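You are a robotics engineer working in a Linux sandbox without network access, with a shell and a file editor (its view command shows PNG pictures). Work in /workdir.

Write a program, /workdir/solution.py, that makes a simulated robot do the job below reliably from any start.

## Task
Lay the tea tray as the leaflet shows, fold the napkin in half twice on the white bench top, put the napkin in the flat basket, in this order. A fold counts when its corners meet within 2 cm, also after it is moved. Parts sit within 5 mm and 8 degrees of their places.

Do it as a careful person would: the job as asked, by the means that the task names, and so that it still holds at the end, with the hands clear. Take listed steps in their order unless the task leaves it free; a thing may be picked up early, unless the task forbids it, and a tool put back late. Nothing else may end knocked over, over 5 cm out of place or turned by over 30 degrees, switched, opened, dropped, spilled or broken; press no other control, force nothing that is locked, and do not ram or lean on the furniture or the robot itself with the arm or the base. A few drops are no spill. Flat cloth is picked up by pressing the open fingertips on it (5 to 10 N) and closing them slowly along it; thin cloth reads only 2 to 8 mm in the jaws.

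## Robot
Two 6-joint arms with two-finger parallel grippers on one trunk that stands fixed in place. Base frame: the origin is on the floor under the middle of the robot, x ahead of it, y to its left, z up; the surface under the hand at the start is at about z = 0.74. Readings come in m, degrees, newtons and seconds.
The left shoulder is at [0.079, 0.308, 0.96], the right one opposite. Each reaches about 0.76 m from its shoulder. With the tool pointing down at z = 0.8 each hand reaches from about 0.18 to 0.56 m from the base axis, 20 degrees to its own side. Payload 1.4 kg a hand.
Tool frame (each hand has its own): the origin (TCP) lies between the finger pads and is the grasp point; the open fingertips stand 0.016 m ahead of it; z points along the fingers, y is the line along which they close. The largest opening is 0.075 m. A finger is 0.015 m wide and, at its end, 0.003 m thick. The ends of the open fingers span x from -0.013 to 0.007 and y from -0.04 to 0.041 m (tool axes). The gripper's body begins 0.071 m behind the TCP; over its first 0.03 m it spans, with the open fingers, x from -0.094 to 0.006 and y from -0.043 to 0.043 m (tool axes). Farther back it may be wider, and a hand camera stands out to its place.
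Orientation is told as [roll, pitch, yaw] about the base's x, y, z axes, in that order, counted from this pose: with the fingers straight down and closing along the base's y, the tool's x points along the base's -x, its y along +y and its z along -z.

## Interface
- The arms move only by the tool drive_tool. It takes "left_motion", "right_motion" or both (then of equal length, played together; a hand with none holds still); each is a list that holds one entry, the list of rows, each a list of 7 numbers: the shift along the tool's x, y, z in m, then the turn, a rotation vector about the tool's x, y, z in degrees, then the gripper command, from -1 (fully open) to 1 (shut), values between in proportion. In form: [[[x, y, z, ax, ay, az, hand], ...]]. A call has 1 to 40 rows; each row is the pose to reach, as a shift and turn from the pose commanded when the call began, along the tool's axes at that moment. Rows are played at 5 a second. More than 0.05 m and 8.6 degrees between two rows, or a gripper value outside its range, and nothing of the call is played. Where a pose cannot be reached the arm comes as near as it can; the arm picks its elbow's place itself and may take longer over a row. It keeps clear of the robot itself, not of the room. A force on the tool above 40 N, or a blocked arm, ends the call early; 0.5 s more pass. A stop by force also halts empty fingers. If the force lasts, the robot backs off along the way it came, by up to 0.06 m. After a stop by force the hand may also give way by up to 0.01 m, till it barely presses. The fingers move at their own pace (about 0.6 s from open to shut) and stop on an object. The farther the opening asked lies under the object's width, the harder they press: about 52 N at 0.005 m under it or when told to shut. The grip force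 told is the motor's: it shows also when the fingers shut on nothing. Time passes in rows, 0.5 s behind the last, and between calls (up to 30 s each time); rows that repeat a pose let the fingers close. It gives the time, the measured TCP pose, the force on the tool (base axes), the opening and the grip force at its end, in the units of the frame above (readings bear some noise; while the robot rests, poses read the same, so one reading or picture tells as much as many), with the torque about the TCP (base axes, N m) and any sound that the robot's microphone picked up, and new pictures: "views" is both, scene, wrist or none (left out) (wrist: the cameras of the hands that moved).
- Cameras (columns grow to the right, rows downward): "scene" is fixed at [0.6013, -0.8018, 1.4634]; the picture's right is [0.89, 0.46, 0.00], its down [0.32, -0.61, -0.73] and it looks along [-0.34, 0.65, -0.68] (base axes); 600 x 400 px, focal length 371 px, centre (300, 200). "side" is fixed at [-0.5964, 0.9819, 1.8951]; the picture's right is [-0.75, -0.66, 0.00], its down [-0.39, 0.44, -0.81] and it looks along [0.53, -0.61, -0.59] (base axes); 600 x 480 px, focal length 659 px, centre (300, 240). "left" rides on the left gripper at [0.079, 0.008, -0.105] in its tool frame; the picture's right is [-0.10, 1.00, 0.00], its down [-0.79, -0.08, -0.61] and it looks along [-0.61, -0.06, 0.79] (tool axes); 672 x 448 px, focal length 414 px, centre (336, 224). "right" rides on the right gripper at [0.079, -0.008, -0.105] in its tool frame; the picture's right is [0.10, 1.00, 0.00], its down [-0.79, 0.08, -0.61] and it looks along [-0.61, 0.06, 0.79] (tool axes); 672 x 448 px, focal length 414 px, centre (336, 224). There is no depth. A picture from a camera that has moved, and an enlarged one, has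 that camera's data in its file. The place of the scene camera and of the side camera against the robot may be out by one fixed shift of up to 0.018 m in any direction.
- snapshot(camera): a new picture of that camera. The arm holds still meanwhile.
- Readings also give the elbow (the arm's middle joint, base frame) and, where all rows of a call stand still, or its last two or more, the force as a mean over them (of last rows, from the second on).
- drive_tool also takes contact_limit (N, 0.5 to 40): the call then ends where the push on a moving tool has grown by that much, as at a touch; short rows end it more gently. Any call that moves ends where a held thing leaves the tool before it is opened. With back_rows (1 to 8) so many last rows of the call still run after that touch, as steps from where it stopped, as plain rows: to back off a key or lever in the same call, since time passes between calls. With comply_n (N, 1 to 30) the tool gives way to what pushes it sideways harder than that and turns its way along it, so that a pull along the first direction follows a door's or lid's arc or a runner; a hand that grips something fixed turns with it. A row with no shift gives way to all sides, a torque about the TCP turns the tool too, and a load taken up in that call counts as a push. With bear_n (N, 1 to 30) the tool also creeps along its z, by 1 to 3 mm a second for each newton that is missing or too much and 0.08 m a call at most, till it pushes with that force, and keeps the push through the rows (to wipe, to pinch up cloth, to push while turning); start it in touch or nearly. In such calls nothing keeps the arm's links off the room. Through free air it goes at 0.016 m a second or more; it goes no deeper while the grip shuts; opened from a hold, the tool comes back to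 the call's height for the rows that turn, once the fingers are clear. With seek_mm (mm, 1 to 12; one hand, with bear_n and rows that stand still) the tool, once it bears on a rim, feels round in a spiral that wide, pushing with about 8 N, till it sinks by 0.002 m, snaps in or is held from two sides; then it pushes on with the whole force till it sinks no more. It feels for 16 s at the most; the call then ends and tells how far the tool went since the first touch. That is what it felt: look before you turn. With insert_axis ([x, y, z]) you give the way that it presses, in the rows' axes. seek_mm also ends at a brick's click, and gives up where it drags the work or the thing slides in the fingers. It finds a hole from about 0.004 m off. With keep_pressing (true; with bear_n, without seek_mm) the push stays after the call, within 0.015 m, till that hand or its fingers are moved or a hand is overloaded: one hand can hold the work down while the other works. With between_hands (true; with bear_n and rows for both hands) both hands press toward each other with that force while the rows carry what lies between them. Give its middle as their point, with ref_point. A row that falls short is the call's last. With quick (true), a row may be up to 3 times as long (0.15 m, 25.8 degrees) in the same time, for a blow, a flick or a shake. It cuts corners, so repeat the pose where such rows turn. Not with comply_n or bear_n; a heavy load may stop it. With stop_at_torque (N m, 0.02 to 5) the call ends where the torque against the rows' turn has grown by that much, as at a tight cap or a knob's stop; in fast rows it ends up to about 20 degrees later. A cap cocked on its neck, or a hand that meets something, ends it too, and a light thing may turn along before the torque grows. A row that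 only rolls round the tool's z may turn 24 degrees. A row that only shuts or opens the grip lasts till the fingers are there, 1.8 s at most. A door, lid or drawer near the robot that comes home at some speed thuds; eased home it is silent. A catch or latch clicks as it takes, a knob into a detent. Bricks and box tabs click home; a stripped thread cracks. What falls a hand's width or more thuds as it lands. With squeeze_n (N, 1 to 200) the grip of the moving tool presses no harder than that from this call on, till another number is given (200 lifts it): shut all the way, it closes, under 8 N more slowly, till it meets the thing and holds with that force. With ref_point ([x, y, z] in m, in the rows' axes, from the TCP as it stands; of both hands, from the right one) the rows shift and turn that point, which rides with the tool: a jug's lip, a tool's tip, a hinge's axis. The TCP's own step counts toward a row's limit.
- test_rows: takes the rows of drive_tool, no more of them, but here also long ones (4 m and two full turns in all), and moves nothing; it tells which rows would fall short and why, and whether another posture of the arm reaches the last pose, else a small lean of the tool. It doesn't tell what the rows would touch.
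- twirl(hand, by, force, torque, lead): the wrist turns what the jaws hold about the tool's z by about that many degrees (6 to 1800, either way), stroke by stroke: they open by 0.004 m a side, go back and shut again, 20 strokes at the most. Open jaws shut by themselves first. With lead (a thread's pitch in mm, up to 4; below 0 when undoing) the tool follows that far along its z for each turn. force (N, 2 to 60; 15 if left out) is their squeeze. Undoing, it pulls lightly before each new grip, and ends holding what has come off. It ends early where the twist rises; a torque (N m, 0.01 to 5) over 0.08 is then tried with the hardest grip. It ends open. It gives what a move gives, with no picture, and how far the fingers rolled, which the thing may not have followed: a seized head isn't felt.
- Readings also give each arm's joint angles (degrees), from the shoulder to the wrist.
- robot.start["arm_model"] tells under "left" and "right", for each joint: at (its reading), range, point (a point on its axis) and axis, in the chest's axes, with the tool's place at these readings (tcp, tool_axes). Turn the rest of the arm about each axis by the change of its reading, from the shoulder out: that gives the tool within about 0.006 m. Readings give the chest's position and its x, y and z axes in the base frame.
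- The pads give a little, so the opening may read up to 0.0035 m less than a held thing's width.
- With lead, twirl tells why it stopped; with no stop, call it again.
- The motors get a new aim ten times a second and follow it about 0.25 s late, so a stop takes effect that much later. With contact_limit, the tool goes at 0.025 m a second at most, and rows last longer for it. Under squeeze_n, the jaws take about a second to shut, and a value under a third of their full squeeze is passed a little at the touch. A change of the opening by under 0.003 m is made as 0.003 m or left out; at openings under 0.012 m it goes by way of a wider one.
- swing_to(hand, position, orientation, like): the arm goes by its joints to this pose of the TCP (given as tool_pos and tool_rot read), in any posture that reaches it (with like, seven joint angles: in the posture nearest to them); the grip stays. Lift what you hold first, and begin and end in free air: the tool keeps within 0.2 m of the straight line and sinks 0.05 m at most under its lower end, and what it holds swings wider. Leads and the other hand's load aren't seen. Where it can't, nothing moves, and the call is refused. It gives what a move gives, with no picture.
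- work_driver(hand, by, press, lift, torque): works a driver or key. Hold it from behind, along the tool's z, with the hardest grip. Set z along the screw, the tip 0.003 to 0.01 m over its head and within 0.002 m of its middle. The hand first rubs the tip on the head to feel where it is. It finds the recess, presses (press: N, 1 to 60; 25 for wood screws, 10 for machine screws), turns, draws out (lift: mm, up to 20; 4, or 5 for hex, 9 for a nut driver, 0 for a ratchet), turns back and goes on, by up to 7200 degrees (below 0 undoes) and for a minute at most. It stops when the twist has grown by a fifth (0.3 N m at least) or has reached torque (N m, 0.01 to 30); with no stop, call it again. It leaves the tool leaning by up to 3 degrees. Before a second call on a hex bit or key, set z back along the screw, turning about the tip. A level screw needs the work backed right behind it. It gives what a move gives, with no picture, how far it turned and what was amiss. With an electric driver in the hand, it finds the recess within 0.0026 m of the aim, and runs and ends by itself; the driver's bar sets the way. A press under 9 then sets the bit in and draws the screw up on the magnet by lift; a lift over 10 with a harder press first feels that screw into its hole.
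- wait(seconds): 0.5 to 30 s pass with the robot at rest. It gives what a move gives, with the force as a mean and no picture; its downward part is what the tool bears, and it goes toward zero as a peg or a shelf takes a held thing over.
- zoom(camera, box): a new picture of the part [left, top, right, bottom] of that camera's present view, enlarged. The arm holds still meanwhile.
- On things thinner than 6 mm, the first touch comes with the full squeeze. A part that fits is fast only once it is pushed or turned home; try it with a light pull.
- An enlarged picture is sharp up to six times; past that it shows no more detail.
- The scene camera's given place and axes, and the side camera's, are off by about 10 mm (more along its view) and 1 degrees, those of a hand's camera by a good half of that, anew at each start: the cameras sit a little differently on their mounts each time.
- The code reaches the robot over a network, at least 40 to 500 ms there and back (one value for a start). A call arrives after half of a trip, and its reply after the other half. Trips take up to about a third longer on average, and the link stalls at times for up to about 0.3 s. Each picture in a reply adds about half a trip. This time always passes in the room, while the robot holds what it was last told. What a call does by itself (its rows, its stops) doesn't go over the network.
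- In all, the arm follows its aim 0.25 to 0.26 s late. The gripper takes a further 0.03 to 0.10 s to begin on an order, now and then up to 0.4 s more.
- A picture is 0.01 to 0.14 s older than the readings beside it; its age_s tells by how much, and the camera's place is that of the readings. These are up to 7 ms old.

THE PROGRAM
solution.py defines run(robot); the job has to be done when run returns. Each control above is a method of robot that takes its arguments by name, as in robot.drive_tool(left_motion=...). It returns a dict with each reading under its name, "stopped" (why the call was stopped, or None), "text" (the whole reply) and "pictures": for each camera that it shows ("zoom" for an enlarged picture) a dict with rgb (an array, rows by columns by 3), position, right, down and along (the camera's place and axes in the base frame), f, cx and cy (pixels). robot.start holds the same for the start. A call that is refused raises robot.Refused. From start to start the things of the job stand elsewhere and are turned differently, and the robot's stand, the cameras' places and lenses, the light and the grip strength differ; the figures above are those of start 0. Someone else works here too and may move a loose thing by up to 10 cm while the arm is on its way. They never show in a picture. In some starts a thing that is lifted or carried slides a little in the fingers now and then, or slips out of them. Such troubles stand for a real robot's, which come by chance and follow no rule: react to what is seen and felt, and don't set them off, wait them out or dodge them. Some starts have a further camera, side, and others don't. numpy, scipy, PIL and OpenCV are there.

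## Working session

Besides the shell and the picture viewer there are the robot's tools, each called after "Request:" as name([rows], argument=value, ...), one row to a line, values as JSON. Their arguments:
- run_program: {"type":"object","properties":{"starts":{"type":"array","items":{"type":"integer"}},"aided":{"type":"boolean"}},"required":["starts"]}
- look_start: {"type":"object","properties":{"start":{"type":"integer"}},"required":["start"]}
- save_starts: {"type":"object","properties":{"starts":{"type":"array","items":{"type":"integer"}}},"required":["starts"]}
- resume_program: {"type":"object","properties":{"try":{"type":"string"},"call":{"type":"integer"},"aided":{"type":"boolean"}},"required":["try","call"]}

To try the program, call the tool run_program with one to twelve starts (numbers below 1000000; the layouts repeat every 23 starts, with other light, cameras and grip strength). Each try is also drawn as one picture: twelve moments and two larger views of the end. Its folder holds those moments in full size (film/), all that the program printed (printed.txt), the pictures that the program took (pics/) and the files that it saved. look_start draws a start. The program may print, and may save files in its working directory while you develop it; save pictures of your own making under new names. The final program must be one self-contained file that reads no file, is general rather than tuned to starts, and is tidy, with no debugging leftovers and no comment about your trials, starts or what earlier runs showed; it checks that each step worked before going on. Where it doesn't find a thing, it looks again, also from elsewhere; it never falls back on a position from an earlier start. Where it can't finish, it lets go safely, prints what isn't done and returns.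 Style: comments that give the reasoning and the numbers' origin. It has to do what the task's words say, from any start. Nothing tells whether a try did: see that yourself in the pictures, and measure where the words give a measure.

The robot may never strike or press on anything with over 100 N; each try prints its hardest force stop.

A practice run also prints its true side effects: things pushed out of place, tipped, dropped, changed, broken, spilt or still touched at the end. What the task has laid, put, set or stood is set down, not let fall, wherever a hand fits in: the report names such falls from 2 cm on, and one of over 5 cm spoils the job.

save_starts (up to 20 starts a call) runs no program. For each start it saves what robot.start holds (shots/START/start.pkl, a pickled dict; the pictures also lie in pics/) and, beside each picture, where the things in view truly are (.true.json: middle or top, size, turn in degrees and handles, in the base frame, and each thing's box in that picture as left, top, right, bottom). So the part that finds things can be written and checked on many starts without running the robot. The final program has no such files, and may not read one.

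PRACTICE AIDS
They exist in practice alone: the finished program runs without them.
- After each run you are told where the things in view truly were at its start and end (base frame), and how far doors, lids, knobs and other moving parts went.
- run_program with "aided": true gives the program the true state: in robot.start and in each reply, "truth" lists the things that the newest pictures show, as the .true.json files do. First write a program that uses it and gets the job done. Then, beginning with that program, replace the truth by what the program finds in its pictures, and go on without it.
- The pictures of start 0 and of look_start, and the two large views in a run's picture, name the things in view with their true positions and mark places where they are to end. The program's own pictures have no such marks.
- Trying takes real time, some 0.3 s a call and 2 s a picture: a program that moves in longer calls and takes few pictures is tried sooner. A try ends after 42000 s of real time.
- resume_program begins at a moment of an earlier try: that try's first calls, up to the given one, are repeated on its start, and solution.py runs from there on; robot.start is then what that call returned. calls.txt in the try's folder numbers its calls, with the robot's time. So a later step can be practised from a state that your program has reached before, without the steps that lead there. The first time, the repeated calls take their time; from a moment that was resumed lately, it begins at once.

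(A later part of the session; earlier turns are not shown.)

```bash
cd /workdir; cat src/70_tray.py
```

```text
# ---------------------------------------------------------------- laying the tray

# Where a part belongs: on a ring of the tray, or at `offset` from the foot of its `host`, the teapot.
# `turned` parts must also face the way the tray does. It waits `hover` above that and is let go at `drop`.
Seat = namedtuple('Seat', 'ring turned host offset hover drop', defaults=(0, False, None, 0, 0.028, 0.0))
TEAPOT_SEAT = Seat(0, turned=True)
Hold = namedtuple('Hold', 'cost axes')
Hop = namedtuple('Hop', 'cost arm pick_axes spot put_axes')

YAWS = rad(np.arange(0, 360, 15))
TILTS = (0, 8, 16, 24, 32, 40, 46, 52, 58, 64)
# Seen at a slant, an error in height shows as one in place; so a part is seated by a steep hand.
STEEP_TILTS = TILTS[:4]
HOVER = 0.065
CARRY_STEP = 0.028
# How far a part may sit off in the fingers (ahead, sideways, up): the jaws centre it, but it can swing between them.
IN_HAND = np.array([0.004, 0.001, 0.004, 0.02, 0.06, 0.05])


def seat_pose(room, part, seat):
    """The part as it is to stand in the end."""
    place = seat.host.place + seat.offset if seat.host else room.tray.ring(seat.ring)
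    return Part(part.kind, place, room.tray.axes if seat.turned else about_z(part.yaw))


def grip_place(part, axes):
    return part.at(part.kind.grip.height * UP) - part.kind.grip.ahead * axes[:, 2]


def open_for(part, margin=0.012):
    return min(FULL_GAP, part.kind.grip.width + 2 * margin)


def holds(room, arm, part, pose, tilts, gap, near=(), rise=0.0):
    """The ways in which an arm can hold a part at a pose and `rise` above it, by tilt and yaw in the part's frame."""
    kept = room.parts
    room.parts = room.others(part) + [pose]
    clearance = room.gauge(arm, [pose, *near], alone=True)
    room.parts = kept
    found = {}
    for tilt, (index, yaw) in product(tilts, enumerate(YAWS)):
        axes = hand_axes(pose.yaw + yaw, rad(tilt))
        place = grip_place(pose, axes)
        there = arm.solve(place, axes)
        before = None if there is None else arm.solve(place - HOVER * axes[:, 2], axes, there)
        if before is None or rise and arm.solve(place + rise * UP, axes, there) is None:
            continue
        space = min(clearance(q, gap) for q in (there, (there + before) / 2, before))
        if space > 0.003:
            slack = min(np.minimum(q - arm.low, arm.high - q).min() for q in (there, before))
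            found[tilt, index] = Hold(tilt / 30 + 150 * max(0, 0.016 - space) + 8 * max(0, 0.25 - slack)
                                      + 2 * max(0, EASY_ELBOW - there[2]) + 0.15 * abs(there[5]), axes)
    return found


def best_hop(room, arm, part, picks, spot, tilts, turned, near=()):
    """The best way to take the part to a spot with one of these holds, or None."""
    puts = holds(room, arm, part, spot, sorted({tilt for tilt, _ in picks} & set(tilts)), open_for(part, 0.005), near, 0.05)
    hops = [Hop(pick.cost + put.cost + 0.1 * abs(turn_of(put.axes @ pick.axes.T)[2]), arm, pick.axes, spot, put.axes)
            for (tilt, yaw), pick in picks.items() for (put_tilt, put_yaw), put in puts.items()
            if tilt == put_tilt and (yaw == put_yaw or not turned)]
    return min(hops, key=lambda hop: hop.cost, default=None)


def free_spots(room, part, arm):
    """Places on the bench where a part can wait for the left hand, the handiest first."""
    spots = np.insert(grid_over([0.29, -0.16], [0.54, 0.6], 0.03).reshape(-1, 2), 2, BENCH, axis=1)
    space = np.min([np.linalg.norm((spots - other.place)[:, :2], axis=1) - other.kind.shape.radius
                    for other in room.others(part)]
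                   + [(abs(thing.local(spots)[:, :2]) - half).max(axis=1)
                      for thing, half in ((room.tray, TRAY_HALF), (room.basket, BASKET_HALF))], axis=0) - part.kind.shape.radius
    carry = np.linalg.norm(spots - part.place, axis=1)
    reach = np.array([[one.bearing(spot)[1] for one in (room.body.left, arm)] for spot in spots])
    cost = carry + 6 * np.maximum(reach - [0.42, 0.52], 0).sum(axis=1) + 10 * np.maximum(0.08 - space, 0)
    return [spots[i] for i in np.argsort(cost) if space[i] > 0.03 and carry[i] > 0.05]


def plan_hop(room, part, seat):
    """The next move of a part (None if there is none), and whether it ends in the seat or only on the way there."""
    if off_tray(room, part.place):
        part.place = at_height(part.place, BENCH)
    # At the low knob of the lid, a greater tilt than 46 degrees brings the hand's camera down to the bench.
    tilts = [tilt for tilt in TILTS if tilt <= 46 or part.kind is not LID]
    picks = {arm: holds(room, arm, part, part, tilts, open_for(part), hosts(room, seat)) for arm in room.body.arms}
    goal = seat_pose(room, part, seat)
    hops = [best_hop(room, arm, part, picks[arm], goal, STEEP_TILTS, seat.turned, hosts(room, seat)) for arm in picks]
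    hops = [hop for hop in hops if hop]
    if hops and min(hop.cost for hop in hops) < 4.5:
        return min(hops, key=lambda hop: hop.cost), True
    for arm in sorted(picks, key=lambda arm: min((hold.cost for hold in picks[arm].values()), default=np.inf)):
        for place in free_spots(room, part, arm)[:24:4] if picks[arm] else ():
            hop = best_hop(room, arm, part, picks[arm], Part(part.kind, place, about_z(part.yaw)), TILTS, False)
            if hop:
                return hop, False
    return (hops[0], True) if hops else (None, False)


def hosts(room, seat):
    """The parts that something in this seat rests on."""
    return [part for part in room.parts if seat.host and part.kind in (TEAPOT, STRAINER)
            and apart(part.place, seat.host.place) < 0.01]


def glide(room, arm, place, axes, step=0.015, **options):
    """Move the hand in a straight line."""
    track = straight(arm, arm.goal, place, axes)
    if track is None:
        raise Trouble(f'the {arm.side} arm does not reach that far')
    room.follow(arm, track, step, **options)


def set_jaws(room, arm, gap, **options):
    room.body.play({arm: [arm.goal] * 2}, {arm: gap}, **options)


def as_seen(room, part):
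    """What shows of a part, and the parts that may hide it: on the teapot just its top, which nothing hides."""
    if part.place[2] < TRAY_FLOOR + 0.015:
        return part, room.others(part)
    return Part(FLANGE if part.kind is STRAINER else part.kind, part.place, part.axes), []


def look_at(room, view, part, shift, height):
    """Correct a standing part's place by a fresh picture; False if it is not about there."""
    shown, others = as_seen(room, part)
    seen = shown.fitted(view, standing(part.kind, shift, height), others, reach=shift)
    if seen.score < 0.7:
        found = search_parts(part.kind, view, part.place - 0.045, part.place + 0.045, part.place[2], others)
        seen = max(found + [seen], key=lambda one: one.score)
    trace('look', part.kind.name, round(seen.score, 2), ((seen.place - part.place) * 1e3).round(1))
    # Seen from low down, the lid's dome mirrors the bench, and half of its outline is lost.
    if seen.score < (0.3 if part.kind is LID else 0.5):
        return False
    if part.kind is TIN:
        seen.axes = part.axes
        room.label_known &= apart(seen.place, part.place) < 0.012
        room.note_label(seen, view, others)
    part.become(seen)
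    return True


def find_again(room, part):
    """Look for a part: where it should be, then round that place, then all over the bench and the tray."""
    room.unknown = 0.08
    try:
        near = looks_at(room, part.middle, (0, 45, -45), 5, 0.3)
        views = list(islice(near, 1))
        if views and look_at(room, views[0], part, 0.012, 0.004):
            return
        room.label_known &= part.kind is not TIN
        levels = (*WORK_AREA, BENCH), (room.tray.place - 0.16, room.tray.place + 0.16, TRAY_FLOOR)
        for looks in (None, OVERVIEW[:4], OVERVIEW[4:]):
            views += looks_everywhere(room, looks) if looks else near
            found = [one for level in levels for one in agreed_parts(part.kind, views, *level, room.others(part))]
            if found and max(one.score for one in found) > 0.55:
                part.become(max(found, key=lambda one: one.score))
                return
    finally:
        room.unknown = 0.0
    raise Trouble(f'the {part.kind.name} is not to be seen')


def find_label(room, tin):
    """Look at the tin from its sides till an edge of the label is seen."""
    if not room.label_known:
        for view in looks_at(room, tin.middle, (60, -60, 0, 100, -100), 20, 0.24):
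            seek_label(room, tin, view)
            if room.label_known:
                break


def pick_up(room, part, hop):
    """Take a part and lift it a little; False if it turns out to stand elsewhere."""
    arm, axes, gap, planned = hop.arm, hop.pick_axes, open_for(part), part.place
    room.park(room.body.other(arm))
    hover = arm.solve(grip_place(part, axes) - HOVER * axes[:, 2], axes)
    if hover is None or not room.go(arm, hover, gap, [part]):
        raise Trouble(f'no clear way to the {part.kind.name}')
    if not look_at(room, room.body.look(arm), part, 0.012, 0.004):
        raise Trouble(f'the {part.kind.name} is not where it was')
    if apart(part.place, planned) > 0.025:
        return False
    glide(room, arm, grip_place(part, axes) - 0.035 * axes[:, 2], axes)
    room.body.settle([arm], 0.0015, 2)
    planned = part.place
    if not look_at(room, room.body.look(arm), part, 0.006, 0.003) or apart(part.place, planned) > 0.01:
        raise Trouble(f'the {part.kind.name} is not where it was')
    glide(room, arm, grip_place(part, axes), axes, 0.006)
    room.body.settle([arm], 0.001, 3)
    set_jaws(room, arm, 0.0, squeeze_n=part.kind.grip.squeeze)
    place, axes = arm.pose()
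    trace('grip', part.kind.name, arm.gap, ((place - grip_place(part, axes)) * 1e3).round(1))
    # The jaws have drawn the part to their middle.
    part.place = part.place + axes[:, 1] * (axes[:, 1] @ (place - grip_place(part, axes)))
    arm.load, arm.held = part, ((part.place - place) @ axes, axes.T @ part.axes)
    arm.way_back = hop._replace(spot=copy(part), put_axes=hop.pick_axes)
    check_grip(arm)
    room.follow(arm, lifted(arm, arm.goal, place[2] + Seat().hover), 0.012)
    return True


def check_grip(arm):
    """The pads give by up to 3.5 mm, so the opening reads that much under the width."""
    if not -0.007 < arm.gap - arm.load.kind.grip.width < 0.003:
        raise Trouble(f'the {arm.load.kind.name} is not in the fingers')


def carried(arm, q=None):
    place, axes = arm.pose(q)
    return Part(arm.load.kind, place + axes @ arm.held[0], axes @ arm.held[1])


def look_at_load(room, arm):
    """Measure how the part sits in the fingers, as it may have slid; gives the picture."""
    check_grip(arm)
    view, expected = room.body.look(arm), carried(arm)
    leeway = IN_HAND * [1, 1, 1, 1, 1, 1 if expected.kind is TEAPOT else 0.02]
    frame = about_z(heading(arm.pose()[1][:, 1]) - np.pi / 2)
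    seen = expected.fitted(view, leeway, reach=0.004, frame=frame)
    if seen.score < 0.8:
        seen = max(seen, expected.fitted(view, 3 * leeway, reach=0.012, frame=frame), key=lambda one: one.score)
    trace('load', round(seen.score, 2), ((seen.place - expected.place) * 1e3).round(1),
          np.degrees(turn_of(seen.axes @ expected.axes.T)).round(1))
    if seen.score > 0.45:
        if seen.kind is TIN:
            room.note_label(seen, view)
        place, axes = arm.pose(view.q)
        arm.held = (seen.place - place) @ axes, axes.T @ seen.axes
    arm.load.become(carried(arm))
    return view


def hand_for(arm, place, axes, yaw=None):
    """The tool pose, near these axes, that has the held part upright at a place (and facing `yaw`)."""
    lean = cross(axes @ arm.held[1][:, 2], UP)
    axes = turn(lean) @ axes
    if yaw is not None:
        axes = about_z(wrapped(yaw - heading(axes @ arm.held[1][:, 0]))) @ axes
    return place - axes @ arm.held[0], axes


def seat_in(room, view, part, seat):
    """Where this picture shows the seat, which takes the arm's remaining error out; None if it does not tell."""
    if seat.host:
        covers = [Part(FLANGE, other.place) for other in hosts(room, seat) if other.kind is STRAINER and other is not part]
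        seen = seat.host.fitted(view, standing(TEAPOT, 0.005, 0.0015), [part, *covers], reach=0.005)
        trace('host', round(seen.score, 2), ((seen.place - seat.host.place) * 1e3).round(1))
        return seen.place + seat.offset if seen.score > 0.3 else None
    for shown in (view.without(room.parts, 1), view):
        with suppress(Trouble):
            seen = room.tray.sight(shown, np.array([0.005, 0.005, 0.0015, 0.005, 0.005, 0.008])).seen
            place = view.place + view.axes @ seen.axes.T @ (room.tray.local(room.tray.ring(seat.ring)) - seen.place)
            trace('ring', ((place - room.tray.ring(seat.ring)) * 1e3).round(1), '' if shown is not view else 'bare')
            return place
    trace('ring unseen')
    return None


def put_down(room, part, hop, seat, wary=False):
    """Carry the held part low over the bench to a spot, or to its seat, and set it down there.

    If `wary`, it gives up on a seat that does not show within the arm's own error, 7 mm, of where it should be.
    """
    arm, place, axes = hop.arm, hop.spot.place, hop.put_axes
    yaw = hop.spot.yaw if seat and seat.turned else None
    hover, drop = (seat.hover, seat.drop) if seat else (Seat().hover, 0.0)
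    look_at_load(room, arm)
    goal = arm.solve(*hand_for(arm, place + hover * UP, axes, yaw))
    track = None if goal is None else room.route(arm, goal, arm.gap)
    if not track:
        raise Trouble(f'no clear way for the {part.kind.name}')
    room.follow(arm, track, CARRY_STEP)
    # Over a seat the hand looks, comes nearer, and looks again.
    for height in (hover - 0.007 if seat.host else 0.010,) * 2 if seat else (0.010,):
        view = look_at_load(room, arm)
        seen = seat and seat_in(room, view, part, seat)
        place = place if seen is None else seen
        glide(room, arm, *hand_for(arm, place + height * UP, axes, yaw))
        room.body.settle([arm], 0.0008, 3)
    if seat and (wary or seat.host) and place is hop.spot.place or wary and apart(place, hop.spot.place) > 0.007:
        raise Trouble(f'the place of the {part.kind.name} is not where it was')
    trace('before', ((carried(arm).place - place) * 1e3).round(1))
    # The joints' friction leads the hand astray on the way down, so it is set right once more just short of the end.
    glide(room, arm, *hand_for(arm, place + (drop + 0.004) * UP, axes, yaw), 0.005)
    room.body.settle([arm], 0.0008, 2)
    glide(room, arm, *hand_for(arm, place + drop * UP, axes, yaw), 0.004)
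    trace('down', ((carried(arm).place - place) * 1e3).round(1), arm.force)
    release(room, arm, hop.spot.place[2])


def release(room, arm, level):
    """Open the fingers a little and draw them off the part, which then stands on that level."""
    part, (place, axes) = arm.load, arm.pose(arm.goal)
    part.become(Part(part.kind, at_height(carried(arm).place, level), about_z(carried(arm).yaw)))
    set_jaws(room, arm, open_for(part, 0.005))
    arm.load = None
    glide(room, arm, place - HOVER * axes[:, 2], axes)


def sits_right(room, part, seat, views, share):
    """Whether the first of these pictures that shows part and seat has it within a share of the task's tolerance."""
    for view in views:
        goal = seat_in(room, view, part, seat)
        if goal is not None:
            break
    else:
        raise Trouble(f'the place of the {part.kind.name} is not to be seen')
    shown, others = as_seen(room, part)
    lean = 0.04 if seat.host else 1e-3
    seen = Part(shown.kind, goal, part.axes).fitted(
        view, np.array([0.005, 0.005, 0.001, lean, lean, 0.1 if part.kind is TEAPOT else 1e-3]), others, reach=0.005)
    if seen.score < 0.4:
        trace('CHECK', part.kind.name, round(seen.score, 2))
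        raise Trouble(f'the {part.kind.name} is not in its place')
    part.become(Part(part.kind, seat_pose(room, part, seat).place + seen.place - goal, about_z(seen.yaw)))
    if part.kind is TIN:
        room.label_known = False
        seek_label(room, part, view)
        find_label(room, part)
    off, lean = apart(seen.place, goal), np.degrees(np.arccos(min(1.0, seen.axes[2, 2])))
    askew = abs(np.degrees(wrapped(part.yaw - room.tray.yaw))) * seat.turned
    trace('CHECK', part.kind.name, round(seen.score, 2), ((seen.place - goal) * 1e3).round(1), round(lean, 1), round(askew, 1))
    # The task allows 5 mm and 8 degrees. The teapot's neck centres what lies level in it.
    return max(off / 0.005, lean / 8, askew / 8) < (0.9 if seat.host else share)


def put_back(room, arm):
    """Return a held part to where it was taken from or, failing that, set it down where it is."""
    try:
        put_down(room, arm.load, arm.way_back, None)
    except Trouble:
        if arm.load:
            foot, (place, axes) = carried(arm).place, arm.pose()
            level = TRAY_FLOOR if (abs(room.tray.local(foot)[:2]) < TRAY_HALF).all() else BENCH
            with suppress(Trouble):
                if arm.gap > 0.5 * arm.load.kind.grip.width:
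                    glide(room, arm, place - (foot[2] - level) * UP, axes, 0.005, contact_limit=18)
            release(room, arm, level)


def back_off(room):
    """After trouble: set down what is still held, and draw both hands up."""
    for arm in room.body.arms:
        room.body.renew_aim(arm)
        if arm.load:
            put_back(room, arm)
        room.follow(arm, lifted(arm, arm.goal, BENCH + 0.13), 0.02)


def draw_near(room, part):
    """Hook the shut fingers over the lid's knob and draw it toward the robot.

    With its camera to one side the hand can lean farther, and so reach farther, than it can for a grip.
    """
    arm = min(room.body.arms, key=lambda arm: arm.bearing(part.place)[1])
    way, clearance = arm.bearing(part.place)[0], room.gauge(arm, [part], alone=True, touching=True)
    # With the fingertips here, the lower finger's back rests on the knob's far edge, 10 mm from its end.
    hook = 0.017 * flat(way) + 0.025 * UP
    for lean, spin in product((58, 62, 66, 70), (90, -90)) if part.kind is LID else ():
        pinch = Pinch(arm, part.place + hook, way, rad(lean), 0.0, rad(spin))
        q = pinch.posture()
        if q is not None and q[2] > TIGHT_ELBOW and clearance(q, 0.0) > 0.002:
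            break
    else:
        raise Trouble(f'no hand can get hold of the {part.kind.name}')
    room.park(room.body.other(arm))
    hover(room, pinch.backed(0.06), 0.04)
    room.body.settle([arm], 0.002, 2)
    if not look_at(room, room.body.look(arm), part, 0.012, 0.004):
        raise Trouble('the lid is not where it was')
    pinch = pinch._replace(tips=part.place + hook)
    change_jaws(room, [pinch.backed(0.04).shifted(0.012 * UP)], 0.0)
    move(room, [raised([pinch], 0.012)], 0.008)
    room.body.settle([arm], 0.0015, 3)
    move(room, [[pinch]], 0.004)
    move(room, [[pinch]], rows=5, pushes={arm: np.linspace(0.5, 2.5, 5)})
    trace('hook', lean, (arm.tips() - pinch.tips) * 1e3, arm.force, np.degrees(arm.q[2]))
    move(room, [[pinch.shifted(-0.06 * flat(way))]], 0.005, pushes={arm: 2.5})
    trace('drawn', (arm.tips() - arm.pinch.tips) * 1e3, arm.force)
    move(room, [[arm.pinch]], rows=5, pushes={arm: np.linspace(2, 0, 5)})
    move(room, [raised([arm.pinch], 0.03)], 0.008)
    part.place = part.place - 0.055 * flat(way)


def check_teapot(room, seat):
    """See that the teapot, which is to take a part, is still in its own seat, or bring it back with what it holds."""
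    inside = [part for part in hosts(room, seat) if part is not seat.host]
    room.parts = [part for part in room.parts if part not in inside]
    try:
        find_again(room, seat.host)
        if apart(seat.host.place, room.tray.ring(TEAPOT_SEAT.ring)) > 0.008:
            bring(room, seat.host, TEAPOT_SEAT)
    finally:
        for part in inside:
            part.place = at_height(seat.host.place, part.place[2])
        room.parts += inside


def bring(room, part, seat):
    """Move a part to its seat, hop by hop, till a picture shows it sitting right."""
    seatings, troubles, lost, views = 0, 0, False, []
    for _ in range(14):
        try:
            if lost:
                back_off(room)
                was_moved(room, room.tray)
                find_again(room, part)
                if seat.host and part.place[2] < TRAY_RIM:
                    check_teapot(room, seat)
            lost = False
            if views or np.linalg.norm(part.place - seat_pose(room, part, seat).place) < 0.012:
                seatings += 1
                views = chain(views, looks_at(room, part.middle, (0, 50, -50), 0, 0.24))
                if sits_right(room, part, seat, views, min(0.55 + 0.12 * seatings, 0.9)):
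                    return
            if part.kind is TIN:
                find_label(room, part)
            hop, final = plan_hop(room, part, seat)
            if not hop:
                draw_near(room, part)
                lost = True
                continue
            trace('HOP', part.kind.name, hop.arm.side, final, round(hop.cost, 1), hop.spot.place.round(3),
                  [(int(np.degrees(heading(a[:, 1]))) - 90, int(np.degrees(np.arccos(-a[2, 2])) + .5)) for a in (hop.pick_axes, hop.put_axes)])
            views = []
            if pick_up(room, part, hop):
                # The seat may have been moved, unless the tray has just been looked at after trouble.
                put_down(room, part, hop, seat if final else None, final and not troubles)
                views = [room.body.look(hop.arm)] if final else []
        except Trouble as trouble:
            print(f'Trying again: {trouble}.')
            troubles, lost, views = troubles + 1, True, []
            if troubles > 5:
                break
    raise Trouble(f'the {part.kind.name} could not be put in its place')


def lay_tray(room):
    """The leaflet's steps: teapot, strainer, lid, tin, and the three cups."""
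    teapot, tin, *cups, lid, strainer = room.parts
    bring(room, teapot, TEAPOT_SEAT)
    # The flange (35 mm up) rests on the neck (66 mm); the fingertips reach 8 mm below it.
    bring(room, strainer, Seat(host=teapot, offset=0.031 * UP, hover=0.046, drop=0.009))
    # The lid's rim (6 mm up) rests on the flange's top (36.5 mm).
    bring(room, lid, Seat(host=teapot, offset=strainer.place - teapot.place + 0.0305 * UP, hover=0.02))
    bring(room, tin, Seat(1, turned=True))
    # From the left to the right, so that no cup has to be carried over another.
    cups.sort(key=lambda cup: -cup.place[1])
    for cup, ring in zip(cups, sorted((2, 3, 4), key=lambda ring: -room.tray.ring(ring)[1])):
        bring(room, cup, Seat(ring))
```

```bash
cd /workdir; cat src/80_napkin.py src/90_run.py exp/probe.py exp/full.py; cat mk.sh
```

```text
# ---------------------------------------------------------------- seeing the napkin

NAPKIN = Kind('napkin', None, [((0.14, 0.8), (-0.1, 0.035))], None)
NAPKIN_SIDE = 0.304
CLOTH_GRID = grid_over([0.13, -0.62], [0.76, 0.42], 0.001)


class Sheet(namedtuple('Sheet', 'origin way')):
    """A frame on the bench, in millimetres and degrees: v runs toward the compass direction `way`, u to its right."""

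    @property
    def u(self):
        return flat(self.way - np.pi / 2)

    @property
    def v(self):
        return flat(self.way)

    def at(self, u, v, z=0):
        return at_height(self.origin, BENCH) + (u * self.u + v * self.v + z * UP) / 1000

    def local(self, points):
        return (points - self.at(0, 0)) @ np.c_[self.u, self.v, UP] * 1000

    def moved(self, u, v):
        return Sheet(self.at(u, v), self.way)

    def pinch(self, arm, u, v, z, way, lean, tilt, spin):
        return Pinch(arm, self.at(u, v, z), self.way + rad(way), *rad([lean, tilt, spin]))


def off_tray(room, points):
    """The tray's wood is reddish too, so it must not count as cloth."""
    return (abs(room.tray.local(points)[..., :2]) > TRAY_HALF + 0.008).any(axis=-1)


class Cloth:
    """The napkin's outline as seen from above, pieced together from pictures; its edges lie about `level`."""

    def __init__(self, room, views, level):
        red, shown = np.zeros((2, *CLOTH_GRID.shape[:2]))
        for view in (view.without(room.parts) for view in views):
            red += view.from_above(tint_of(view, NAPKIN), CLOTH_GRID, level)
            shown += view.from_above(view.clear, CLOTH_GRID, level)
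        red = red / np.maximum(shown, 0.9) * off_tray(room, np.insert(CLOTH_GRID, 2, BENCH, axis=-1))
        # Closing by 15 mm takes out the white stripes.
        mask = cv2.morphologyEx((red > 0.5).astype(np.uint8), cv2.MORPH_CLOSE, np.ones((15, 15)))
        contour = max(cv2.findContours(mask, cv2.RETR_EXTERNAL, cv2.CHAIN_APPROX_NONE)[0], key=len, default=())
        if len(contour) < 120:
            raise Trouble('the napkin is not to be seen')
        columns, rows = contour[:, 0].T
        self.outline = np.insert(CLOTH_GRID[rows, columns], 2, BENCH, axis=1)
        self.sure = cv2.erode((shown > 0.9).astype(np.uint8), np.ones((15, 15)))[rows, columns] > 0
        (x, y), self.size, degrees = cv2.minAreaRect(self.outline[:, :2].astype(np.float32))
        self.middle, self.way, self.level = np.array([x, y, BENCH]), rad(degrees), level

    @property
    def folds(self):
        """How many of its two sides are halved; None if a side is neither whole nor half, within 3 cm."""
        halved = [side < 0.75 * NAPKIN_SIDE for side in self.size]
        if all(abs(side - NAPKIN_SIDE / (1 + half)) < 0.03 for side, half in zip(self.size, halved)):
            return sum(halved)
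        return None

    def farthest(self, direction):
        return self.outline[(self.outline @ direction).argmax()]

    def hem(self, point, outward):
        """Where the line through a point leaves the outline in this direction."""
        near = self.outline[abs((self.outline - point) @ cross(UP, outward)) < 0.007]
        if not len(near):
            raise Trouble('the napkin has an odd shape')
        reach = (near - point) @ outward
        return point + np.median(reach[reach > reach.max() - 0.008]) * outward

    def middle_of_side(self, outward):
        """The point of a side that lies halfway between the two hems that meet it."""
        along = cross(UP, outward)
        ends = [self.hem(self.farthest(outward + way) - 0.018 * outward, way) for way in (along, -along)]
        return self.hem((ends[0] + ends[1]) / 2, outward)

    def squared(self, way):
        """The frame in the outline's middle that runs along its sides and most nearly this way."""
        return Sheet(self.middle, way + wrapped(4 * (self.way - way)) / 4)

    def near_left(self, way):
        """The frame in the near left corner that runs along the near side, a crease.

        The crease's rounded back shows about 5 mm inside of where a finger meets it.
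        """
        rough = self.squared(way)
        quarter = np.ptp(rough.local(self.outline)[:, 0]) / 4
        a, b = (self.hem(rough.at(u, 0), -rough.v) for u in (-1.3 * quarter, 1.3 * quarter))
        sheet = Sheet(a, heading(b - a) + np.pi / 2)
        left = self.hem(sheet.at(0, 35), -sheet.u)
        return Sheet(self.hem(left + 0.02 * sheet.u, -sheet.v), sheet.way).moved(-25, -6)


def outline_near(room, spot, level):
    """Look at the napkin, which lay about this spot, till all of its outline has been seen, or nearly all; else None.

    The two arms' pictures disagree by some millimetres, so the right one, which grips the creases, looks first.
    """
    views, cloth = [], None
    for arm, swing in zip([room.body.right] * 4 + [None] * 3, (0, -35, 35, -60, 0, 60, -30)):
        views += islice(looks_at(room, spot, [swing], 0, 0.38, arm), 1)
        with suppress(Trouble):
            cloth = Cloth(room, views, level)
            if cloth.sure.mean() > 0.97:
                break
            spot = cloth.outline[~cloth.sure].mean(axis=0)
    return cloth if cloth and cloth.sure.mean() > 0.8 else None


def find_napkin(room, level):
    """Take the napkin's outline: where it should be, or else wherever looks over the whole bench show it."""
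    way = room.napkin.way if room.napkin else 0.0
    room.cloth = room.napkin and outline_near(room, room.napkin.origin, level)
    for looks in (OVERVIEW[:4], OVERVIEW[4:]):
        with suppress(Trouble):
            room.cloth = room.cloth or outline_near(room, Cloth(room, looks_everywhere(room, looks), level).middle, level)
    if not room.cloth:
        raise Trouble('the napkin is not to be seen')
    room.napkin = room.cloth.squared(way)
    trace('CLOTH', np.round(room.cloth.size, 3), room.cloth.middle, round(np.degrees(room.napkin.way)), round(room.cloth.sure.mean(), 2))


def check_unmoved(room, arm):
    """What a hand's camera shows of the napkin's outline must lie about where it was taken; gives how far off it lies."""
    now = Cloth(room, [room.body.look(arm)], room.cloth.level)
    near = now.outline[now.sure & (np.linalg.norm(now.outline - arm.tips(), axis=1) < 0.2)]
    if len(near) < 60:
        return np.zeros(3)
    taken, shifts = cKDTree(room.cloth.outline), np.insert(grid_over([-0.024] * 2, [0.025] * 2, 0.001).reshape(-1, 2), 2, 0, axis=1)
    # One straight hem tells nothing along itself, so of shifts that fit alike the least is taken.
    misfits = np.minimum(taken.query(near[::4] - shifts[:, None])[0], 0.008).mean(axis=1) + 0.02 * np.linalg.norm(shifts, axis=1)
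    trace('unmoved', len(near), np.percentile(taken.query(near)[0], 70).round(3), shifts[misfits.argmin()] * 1e3, misfits.min().round(4))
    if np.percentile(taken.query(near)[0], 70) > 0.022:
        raise Trouble('the napkin has been moved')
    return shifts[misfits.argmin()]


def flat_corner(room, view, near, outward):
    """The corner, pointing `outward`, of cloth that lies flat within 5 cm of a place, and whether it shows in full."""
    cloth = Cloth(room, [view], BENCH + 0.002)
    reach = np.where(np.linalg.norm(cloth.outline - near, axis=1) < 0.05, cloth.outline @ outward, -np.inf)
    if not np.isfinite(reach.max()):
        return near + 0.015 * outward, False
    return cloth.outline[reach.argmax()], cloth.sure[reach.argmax()]


def raised_corner(room, views, near, outward):
    """The corner, pointing `outward`, of cloth that stands in the air near a place, where two sight lines cross."""
    across_rays = []
    for view in views:
        pixels = grid_over([0.5, 0.5], view.size, 1).swapaxes(0, 1)
        red = tint_of(view, NAPKIN) * view.without(room.parts).clear * off_tray(room, view.on_level(pixels, TRAY_RIM))
        expected, beyond = view.pixels(np.array([near, near + 0.01 * outward]))
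        pieces = cv2.connectedComponents(((red > 0.5) & (np.linalg.norm(pixels - expected, axis=2) < 90)).astype(np.uint8))[1]
        sizes = np.bincount(pieces.ravel())
        cloth = pixels[(pieces > 0) & (sizes[pieces] > 60)]
        if not len(cloth):
            raise Trouble('the raised corner of the napkin is not to be seen')
        ray = unit(view.rays(cloth[(cloth @ (beyond - expected)).argmax()]))
        across_rays.append(np.eye(3) - np.outer(ray, ray))
    return np.linalg.solve(sum(across_rays), sum(plane @ view.place for plane, view in zip(across_rays, views)))




# ---------------------------------------------------------------- the job

def work_napkin(room, step, folds, worked):
    """Do a step that starts from so many folds, again if need be, till the napkin's outline shows that it worked."""
    for attempt in range(4):
        if room.cloth.folds != folds:
            raise Trouble('the napkin does not lie in the shape that this step needs')
        try:
            step(room, attempt)
        except Trouble as trouble:
            print(f'Trying again: {trouble}.')
            set_cloth_down(room)
            back_off(room)
        # Folded, the cloth's edges stand about 5 mm high.
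        find_napkin(room, BENCH + 0.005)
        if worked(room.cloth):
            return
    raise Trouble('four attempts did not do it')


def fold_napkin(room):
    find_napkin(room, BENCH + 0.001)
    work_napkin(room, first_fold, 0, lambda cloth: cloth.folds == 1)
    work_napkin(room, second_fold, 1, lambda cloth: cloth.folds == 2)


def put_napkin_away(room):
    # An edge may lean on the basket's wall.
    work_napkin(room, stow, 2, lambda cloth: cloth.folds == 2 and abs(room.basket.local(cloth.outline)[:, :2]).max() < BASKET_HALF + 0.01)


def run(robot):
    room = Room(Body(robot))
    steps = [(survey, 'finding the things'), (lay_tray, 'laying the tea tray'), (fold_napkin, 'folding the napkin twice'),
             (put_napkin_away, 'putting the napkin in the basket')]
    try:
        while steps:
            steps[0][0](room)
            del steps[0]
    except Exception as trouble:
        print(f'Giving up: {trouble}.')
    finally:
        print('Not done: ' + ', '.join(name for _, name in steps) + '.' if steps else 'All done.')
        for leave in (set_cloth_down, back_off, *(partial(Room.park, arm=arm) for arm in room.body.arms)):
            with suppress(Exception):
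                leave(room)
ROOM=[None]; ORDER=[2,1,0,3]
SHOTS={'fin':(40,90,40),'apex':(90,70,60),'low':(75,70,20),'gripped':(100,70,10),'entry':(0,200,10),'in':(0,0,20)}
def fmt(L): return [str(l.round().astype(int).tolist()).replace(' ','') for l in np.atleast_2d(L)]
def picture(tag,at,arm=None):
    robot=LOG[0]; robot.tag=tag
    if arm: robot.snapshot(camera=arm.side)
    else: shot(robot,at,55)
    robot.tag=''
def probe(label,sheet,value=None,idx=None):
    robot=LOG[0]; C=nap(robot); gaps=['%.1f'%(a.gap*1e3) for a in ROOM[0].body.arms]
    if label in SHOTS and PICS[0]: picture(label,sheet.at(*SHOTS[label]))
    if C is None: trace(label,'no truth',*gaps); return value
    C=C[ORDER]; L=sheet.local(C)
    if idx is not None:
        true=C[idx:idx+2].mean(0); miss=value-true
        if idx==0: miss[2]=0
        trace(label,*fmt(L),'seen',*fmt(sheet.local(value)),'off %d'%(np.linalg.norm(miss)*1e3)); return value if np.linalg.norm(miss)<TRUST[0] else (true if idx else at_height(true,BENCH))
    if label in('down','low','packet','gripped','entry','in','done','basket'):
        trace(label,*fmt(L-L.mean(0)),'at',*fmt(L.mean(0)),'MAX %d'%(cdist(C,C).max()*1e3),*gaps,'' if value is None else round(value))
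    else: trace(label,*fmt(L),*gaps,'' if value is None else round(value))
PICS=[True]; TRUST=[.012]
def guarded(body):
    def run(robot):
        robot,room,n=setup(robot); ROOM[0]=room
        try: body(robot,room,n)
        except Trouble as e:
            import traceback; trace('GAVE UP',e,[f.name+str(f.lineno) for f in traceback.extract_tb(e.__traceback__)])
        except Exception:
            import traceback; trace(traceback.format_exc()); print('CRASH')
        finally: save_room(robot,room)
    return run
def devs(name,plan):
    trace('PLAN',name,round(plan.cost,1))

import os,traceback
_run,_Room,_lay,_survey,_fold,_away=run,Room,lay_tray,survey,fold_napkin,put_napkin_away
class Room(_Room):
    def __init__(s,b): _Room.__init__(s,b); ROOM[0]=s
def _timed(name,f):
    def g(room):
        LOG[0].tag=name; trace('=====',name,'clock',round(LOG[0].last['clock']),'real',round(time.time()-T0)); f(room)
    return g
survey,lay_tray,fold_napkin,put_napkin_away=[_timed(n,f) for n,f in(('survey',_survey),('tray',_lay),('fold',_fold),('away',_away))]
_print=print
def print(*a,**k):
    _print(*a,**k)
    if 'file' not in k:
        e=sys.exc_info()[1]; trace('PRINT',*a,[f.name+str(f.lineno) for f in traceback.extract_tb(e.__traceback__)] if e else '')
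def run(robot):
    global T0
    T0=time.time(); robot=LOG[0]=Logged(robot); TRUST[0]=1e9; PICS[0]=False
    try: _run(robot); probe('basket',basket_sheet(ROOM[0])) if ROOM[0].basket else 0
    except Exception: trace(traceback.format_exc()); _print('CRASH')
    finally: trace('===== end','clock',round(robot.last['clock']),'real',round(time.time()-T0)); save_room(robot,ROOM[0])
#!/bin/sh
cd /workdir; cat src/*.py exp/devlog.py exp/cals.py exp/nap.py "$@" > solution.py
```

```bash
cd /workdir; cat src/10_geometry.py src/20_arm.py src/25_body.py
```

```text
import re
from collections import namedtuple
from contextlib import suppress
from copy import copy
from functools import cache, cached_property, lru_cache, partial
from itertools import accumulate, chain, islice, product

import cv2
import numpy as np
from scipy.optimize import least_squares
from scipy.spatial import cKDTree
from scipy.spatial.distance import cdist
from scipy.spatial.transform import Rotation

BENCH = 0.74
UP = np.array([0.0, 0.0, 1.0])
FINGERS_DOWN = np.diag([-1.0, 1.0, -1.0])
rad = np.radians


class Trouble(Exception):
    """A step did not work; the caller may look again and retry."""


def turn(vector):
    """Rotation matrix of a rotation vector."""
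    return cv2.Rodrigues(np.asarray(vector, float))[0]


def turn_of(matrix):
    """Rotation vector of a rotation matrix."""
    return cv2.Rodrigues(np.asarray(matrix, float))[0].ravel()


def cross(a, b):
    """The cross product; numpy's own is slow on short vectors."""
    return a[..., [1, 2, 0]] * b[..., [2, 0, 1]] - a[..., [2, 0, 1]] * b[..., [1, 2, 0]]


def about_z(angle):
    return turn([0.0, 0.0, angle])


def hand_axes(yaw, tilt):
    """Tool axes with level jaws, the fingers leaning by tilt toward the compass direction yaw."""
    return about_z(yaw) @ turn([0.0, -tilt, 0.0]) @ FINGERS_DOWN


def wrapped(angle):
    return (angle + np.pi) % (2 * np.pi) - np.pi


def heading(vector):
    return np.arctan2(vector[1], vector[0])


def flat(angle):
    return np.array([np.cos(angle), np.sin(angle), 0.0])


def unit(vector):
    return vector / np.linalg.norm(vector, axis=-1, keepdims=True)


def at_height(point, z):
    return np.array([point[0], point[1], z])


def apart(a, b):
    """Distance of two points as seen from above."""
    return float(np.hypot(a[0] - b[0], a[1] - b[1]))


def squared_up(matrix):
    u, _, v = np.linalg.svd(matrix)
    return u @ v


# ---------------------------------------------------------------- the arms

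JOINTS = [0, 1, 3, 4, 5, 6]  # the third of the seven readings is not a joint
FULL_GAP = 0.075
FINGERTIP = 0.016  # ahead of the TCP
# Nominal place and rotation vector of each hand camera in its tool frame.
MOUNTS = {'left': ([0.0792, 0.0079, -0.1054], [-0.4969, -0.5473, 1.6017]),
          'right': ([0.0794, -0.0078, -0.1045], [-0.5336, -0.4839, 1.4153])}
# How far each joint trails its command when it slides (friction over stiffness).
FRICTION = rad([0.24, 0.65, 0.55, 0.42, 0.40, 0.40])
# The joints' stiffness in N m per radian, from how far the arm gives under a known push.
STIFFNESS = np.array([80.0, 80.0, 80.0, 10.0, 10.0, 10.0])
# How far each joint gives beyond its reading, per metre of lever to the hand's weight.
GIVE = np.array([0.0, 0.02, 0.0, 0.18, 0.2, 0.0])
# The elbow is straight at 14 degrees. Near that the arm can no longer correct its reach, and
# the joints' friction reads as a force large enough to stop it; so it stays well bent if it can.
LEAST_ELBOW, EASY_ELBOW = rad(22), rad(44)


class Arm:
    """Kinematics, calibration and state of one arm.

    Joint angles are always the motors' readings. Poses are true ones: the
    wrist sits some degrees off its readings and the whole arm a few
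    centimetres off its place, which `offset` and `shift` make good.
    """

    def __init__(self, start, side):
        model, chest = start['arm_model'][side], np.array(start['chest position'])
        self.side, self.sign = side, 1 if side == 'left' else -1
        self.model_at = rad(model['at'])[JOINTS]
        self.low, self.high = rad(model['range'])[JOINTS].T + rad([[2.5], [-2.5]])
        self.low[2] = LEAST_ELBOW
        self.points = np.array(model['point'])[JOINTS] + chest
        self.axes = unit(np.array(model['axis'])[JOINTS])
        self.twists = np.zeros((6, 4, 4))
        self.twists[:, :3] = np.dstack([cross(np.eye(3), self.axes[:, None]), cross(self.points, self.axes)])
        self.tcp = np.array(model['tcp']) + chest
        self.tool_axes = squared_up(np.array(model['tool_axes']).T)
        self.offset, self.shift = np.zeros(6), np.zeros(3)
        self.mount, self.mount_axes = np.array(MOUNTS[side][0]), turn(MOUNTS[side][1])
        self.q = self.model_at.copy()
        self.read(start)
        self.jaws = self.gap            # the opening last asked for
        self.goal = self.q.copy()       # where the joints were last meant to go
        self.drag = np.zeros(6)         # the command's lead over that, against friction
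        self.sag = np.zeros(6)          # and against load, learnt from the readings
        self.aim = self.chain(self.q)[:2]
        self.load = self.held = None    # the part in the fingers, and its pose in the tool frame
        self.way_back = None          # the move that would return it
        self.pinch = None               # where it was last sent while at the napkin
        self.white = np.full(3, 150, np.float32)  # the bench as this hand's camera last saw it

    def chain(self, q):
        """Tool place and axes, and each joint's point and axis, of the ideal arm."""
        angles = (q - self.model_at)[:, None, None]
        steps = np.eye(4) + np.sin(angles) * self.twists + (1 - np.cos(angles)) * (self.twists @ self.twists)
        frames = np.array(list(accumulate(steps, np.dot)))
        axes, places = frames[:, :3, :3], frames[:, :3, 3]
        return (axes[5] @ self.tcp + places[5], axes[5] @ self.tool_axes,
                (axes @ self.points[:, :, None])[:, :, 0] + places, (axes @ self.axes[:, :, None])[:, :, 0])

    def unchain(self, place, axes, seed, low, high):
        """Joint angles of the ideal arm for a pose, and how far they miss it."""
        q, miss = np.clip(seed, low, high), np.inf
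        for _ in range(40):
            p, r, points, directions = self.chain(q)
            error = np.concatenate([place - p, 0.2 * turn_of(axes @ r.T)])
            before, miss = miss, np.linalg.norm(error)
            if miss < 3e-5 or abs(before - miss) < 2e-3 * miss:
                break
            jacobian = np.concatenate([cross(directions, p - points).T, 0.2 * directions.T])
            step = np.linalg.solve(jacobian.T @ jacobian + 1e-5 * np.eye(6), jacobian.T @ error)
            q = np.clip(q + step * min(1.0, 0.5 / (abs(step).max() + 1e-9)), low, high)
        return q, miss

    def joints_read_at(self, place, axes):
        """Joint readings behind a pose reading, which is finer than they are."""
        return self.unchain(place, axes, self.q, self.low - 0.08, self.high + 0.08)[0]

    def read(self, reply):
        self.q = rad(reply[self.side + '_joint angles'])[JOINTS]
        axes = Rotation.from_euler('xyz', reply[self.side + '_tool_rot'], degrees=True).as_matrix()
        self.q = self.joints_read_at(np.array(reply[self.side + '_tool_pos']), axes @ FINGERS_DOWN)
        self.gap = reply[self.side + '_finger_gap']
        self.force = np.array(reply[self.side + '_force'])

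    def give(self, q):
        place, axes, points, directions = self.chain(q)
        lever = place - 0.1 * axes[:, 2] - points
        return GIVE * (directions[:, 1] * lever[:, 0] - directions[:, 0] * lever[:, 1])

    def true_chain(self, q):
        place, axes, points, _ = self.chain(q + self.offset + self.give(q + self.offset))
        return place + self.shift, axes, points + self.shift

    def pose(self, q=None):
        return self.true_chain(self.q if q is None else q)[:2]

    def bearing(self, place):
        """Compass direction and distance of a place from the shoulder's upright axis."""
        way = place - self.shift - self.points[0]
        return heading(way), np.hypot(way[0], way[1])

    def solve(self, place, axes, seed=None):
        """Joint readings that put the tool truly at this pose, or None."""
        if seed is None:
            azimuth = self.bearing(place)[0]
            twist = wrapped(heading(axes[:, 1]) - np.pi / 2 - azimuth)
            seed = np.array([-self.sign * azimuth, 0.6, 1.4, 0.9, np.pi / 2, self.sign * twist])
        q, miss = self.unchain(place - self.shift, axes, seed + self.offset,
                               self.low + self.offset, self.high + self.offset)
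        return q - self.offset - self.give(q - self.give(q)) if miss < 3e-4 else None

    def tips(self):
        place, axes = self.pose()
        return place + FINGERTIP * axes[:, 2]

    def lead_per_newton(self, q):
        """The command's lead that presses the fingertips straight down.

        A command that merely lies below the bench would also tip the hand, for the joints give unequally.
        """
        place, axes, points, directions = self.chain(q + self.offset)
        return -cross(directions, place + FINGERTIP * axes[:, 2] - points)[:, 2] / STIFFNESS

    def rows(self, track, gaps, pushes):
        """drive_tool rows for a track of joint angles, led ahead by friction, sag and the push."""
        place, axes = self.aim
        rows = []
        for q, gap, push in zip(track, gaps, pushes):
            self.drag = np.clip(self.drag + 6 * (q - self.goal), -FRICTION, FRICTION)
            self.goal = q
            lead = self.drag + self.sag + push * self.lead_per_newton(q)
            self.aim = self.chain(np.clip(q + lead, self.low - 0.035, self.high + 0.035))[:2]
            rows.append([*(axes.T @ (self.aim[0] - place)), *np.degrees(turn_of(axes.T @ self.aim[1])),
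                         np.clip(1 - 2 * gap / FULL_GAP, -1, 1)])
        self.jaws = gaps[-1]
        return [[[float(value) for value in row] for row in rows]]

    def learn_miss(self):
        """Lead the next command by what the last one missed; a joint that must turn back crosses its friction."""
        miss = self.goal - self.q
        back = (miss * self.drag < 0) & (abs(miss) > rad(0.12))
        self.drag[back] = 0.5 * FRICTION[back] * np.sign(miss[back])
        self.sag = np.clip(self.sag + 0.9 * miss, -rad(4), rad(4))


class Body:
    """Moves the arms and takes their pictures."""

    def __init__(self, robot):
        self.robot = robot
        self.left, self.right = self.arms = Arm(robot.start, 'left'), Arm(robot.start, 'right')

    def other(self, arm):
        return self.right if arm is self.left else self.left

    def take(self, reply):
        for arm in self.arms:
            arm.read(reply)
        return reply

    def play(self, tracks, gaps=None, pushes=None, cloth=False, **options):
        """Play joint tracks ({arm: rows}) of equal length; gaps and pushes give each arm's opening and downward push.

        Limp cloth can set off the robot's slip stop while it is still held, so with `cloth` the move goes on after that.
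        """
        count, first = len(next(iter(tracks.values()))), 0
        plans = {arm: (track, np.broadcast_to((gaps or {}).get(arm, arm.jaws), count),
                       np.broadcast_to((pushes or {}).get(arm, 0.0), count)) for arm, track in tracks.items()}
        while first < count:
            motions = {arm.side + '_motion': arm.rows(*(column[first:first + 40] for column in plan))
                       for arm, plan in plans.items()}
            try:
                reply = self.take(self.robot.drive_tool(**motions, **options))
            except self.robot.Refused as refusal:
                reply = {'stopped': f'refused: {refusal}'}
            slip = cloth and re.search(r'row (\d+).*left the tool', reply['stopped'] or '')
            first += int(slip[1]) if slip else 40
            if slip:
                for arm in tracks:
                    arm.goal, arm.aim = arm.q.copy(), arm.chain(arm.q)[:2]
                first = min(first, count - 1)
            elif reply['stopped'] or 'out of reach' in reply['text']:
                trace('STOP', reply['stopped'])
                for arm in tracks:
                    self.lose_aim(arm)
                return False
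        return True

    @staticmethod
    def lose_aim(arm):
        """After a stop the robot's command lies about where the arm is."""
        arm.goal, arm.drag, arm.sag = arm.q.copy(), np.zeros(6), np.zeros(6)
        arm.aim = arm.chain(arm.q)[:2]

    def renew_aim(self, arm):
        """In free air, command the present pose outright, so that the command is known again."""
        place, axes = arm.chain(arm.q)[:2]
        angles = Rotation.from_matrix(axes @ FINGERS_DOWN).as_euler('xyz', degrees=True)
        self.lose_aim(arm)
        try:
            self.take(self.robot.swing_to(hand=arm.side, position=place.tolist(), orientation=angles.tolist(),
                                          like=np.insert(np.degrees(arm.q), 2, 0.0).tolist()))
        except self.robot.Refused:
            pass

    def settle(self, arms, within=0.001, tries=4):
        """Nudge the command till the readings are at the goal."""
        for _ in range(tries):
            off = [arm for arm in arms if np.linalg.norm(arm.pose()[0] - arm.pose(arm.goal)[0]) > within]
            if not off:
                break
            for arm in off:
                arm.learn_miss()
            self.play({arm: [arm.goal] for arm in off})

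    def look(self, arm):
        picture = self.robot.snapshot(camera=arm.side)['pictures'][arm.side]
        return View(picture, arm)


def filled(corners, step):
    """Joint postures with more put between them, so that no joint turns by over `step` at once."""
    return [corners[0]] + [q for a, b in zip(corners, corners[1:])
                           for q in np.linspace(a, b, 2 + int(abs(b - a).max() / step))[1:]]


def paced(arm, corners, step, sweep=rad(6.5)):
    """Rows through joint postures, at most `step` metres and `sweep` apart, easing in and out."""
    fine = np.array(filled(corners, 0.1))
    poses = [arm.pose(q) for q in fine]
    lengths = [max(np.linalg.norm(b[0] - a[0]) / step, np.linalg.norm(turn_of(b[1] @ a[1].T)) / sweep, 1e-6)
               for a, b in zip(poses, poses[1:])]
    along = np.r_[0, np.cumsum(lengths)]
    count = int(np.ceil(along[-1] + 1))
    speeds = np.minimum(1, 0.5 * np.minimum(np.arange(1, count + 1), np.arange(count, 0, -1)))
    marks = np.cumsum(speeds) / speeds.sum() * along[-1]
    return np.array([np.interp(marks, along, column) for column in fine.T]).T


def straight(arm, start, place, axes, spacing=0.015):
    """Postures along a straight line from posture `start` to a pose, or None."""
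    p, r = arm.pose(start)
    swing = turn_of(axes @ r.T)
    count = int(max(np.linalg.norm(place - p) / spacing, np.linalg.norm(swing) / 0.12)) + 1
    track = [start]
    for t in np.arange(1, count + 1) / count:
        track.append(arm.solve(p + t * (place - p), turn(t * swing) @ r, track[-1]))
        if track[-1] is None:
            return None
    return track
```

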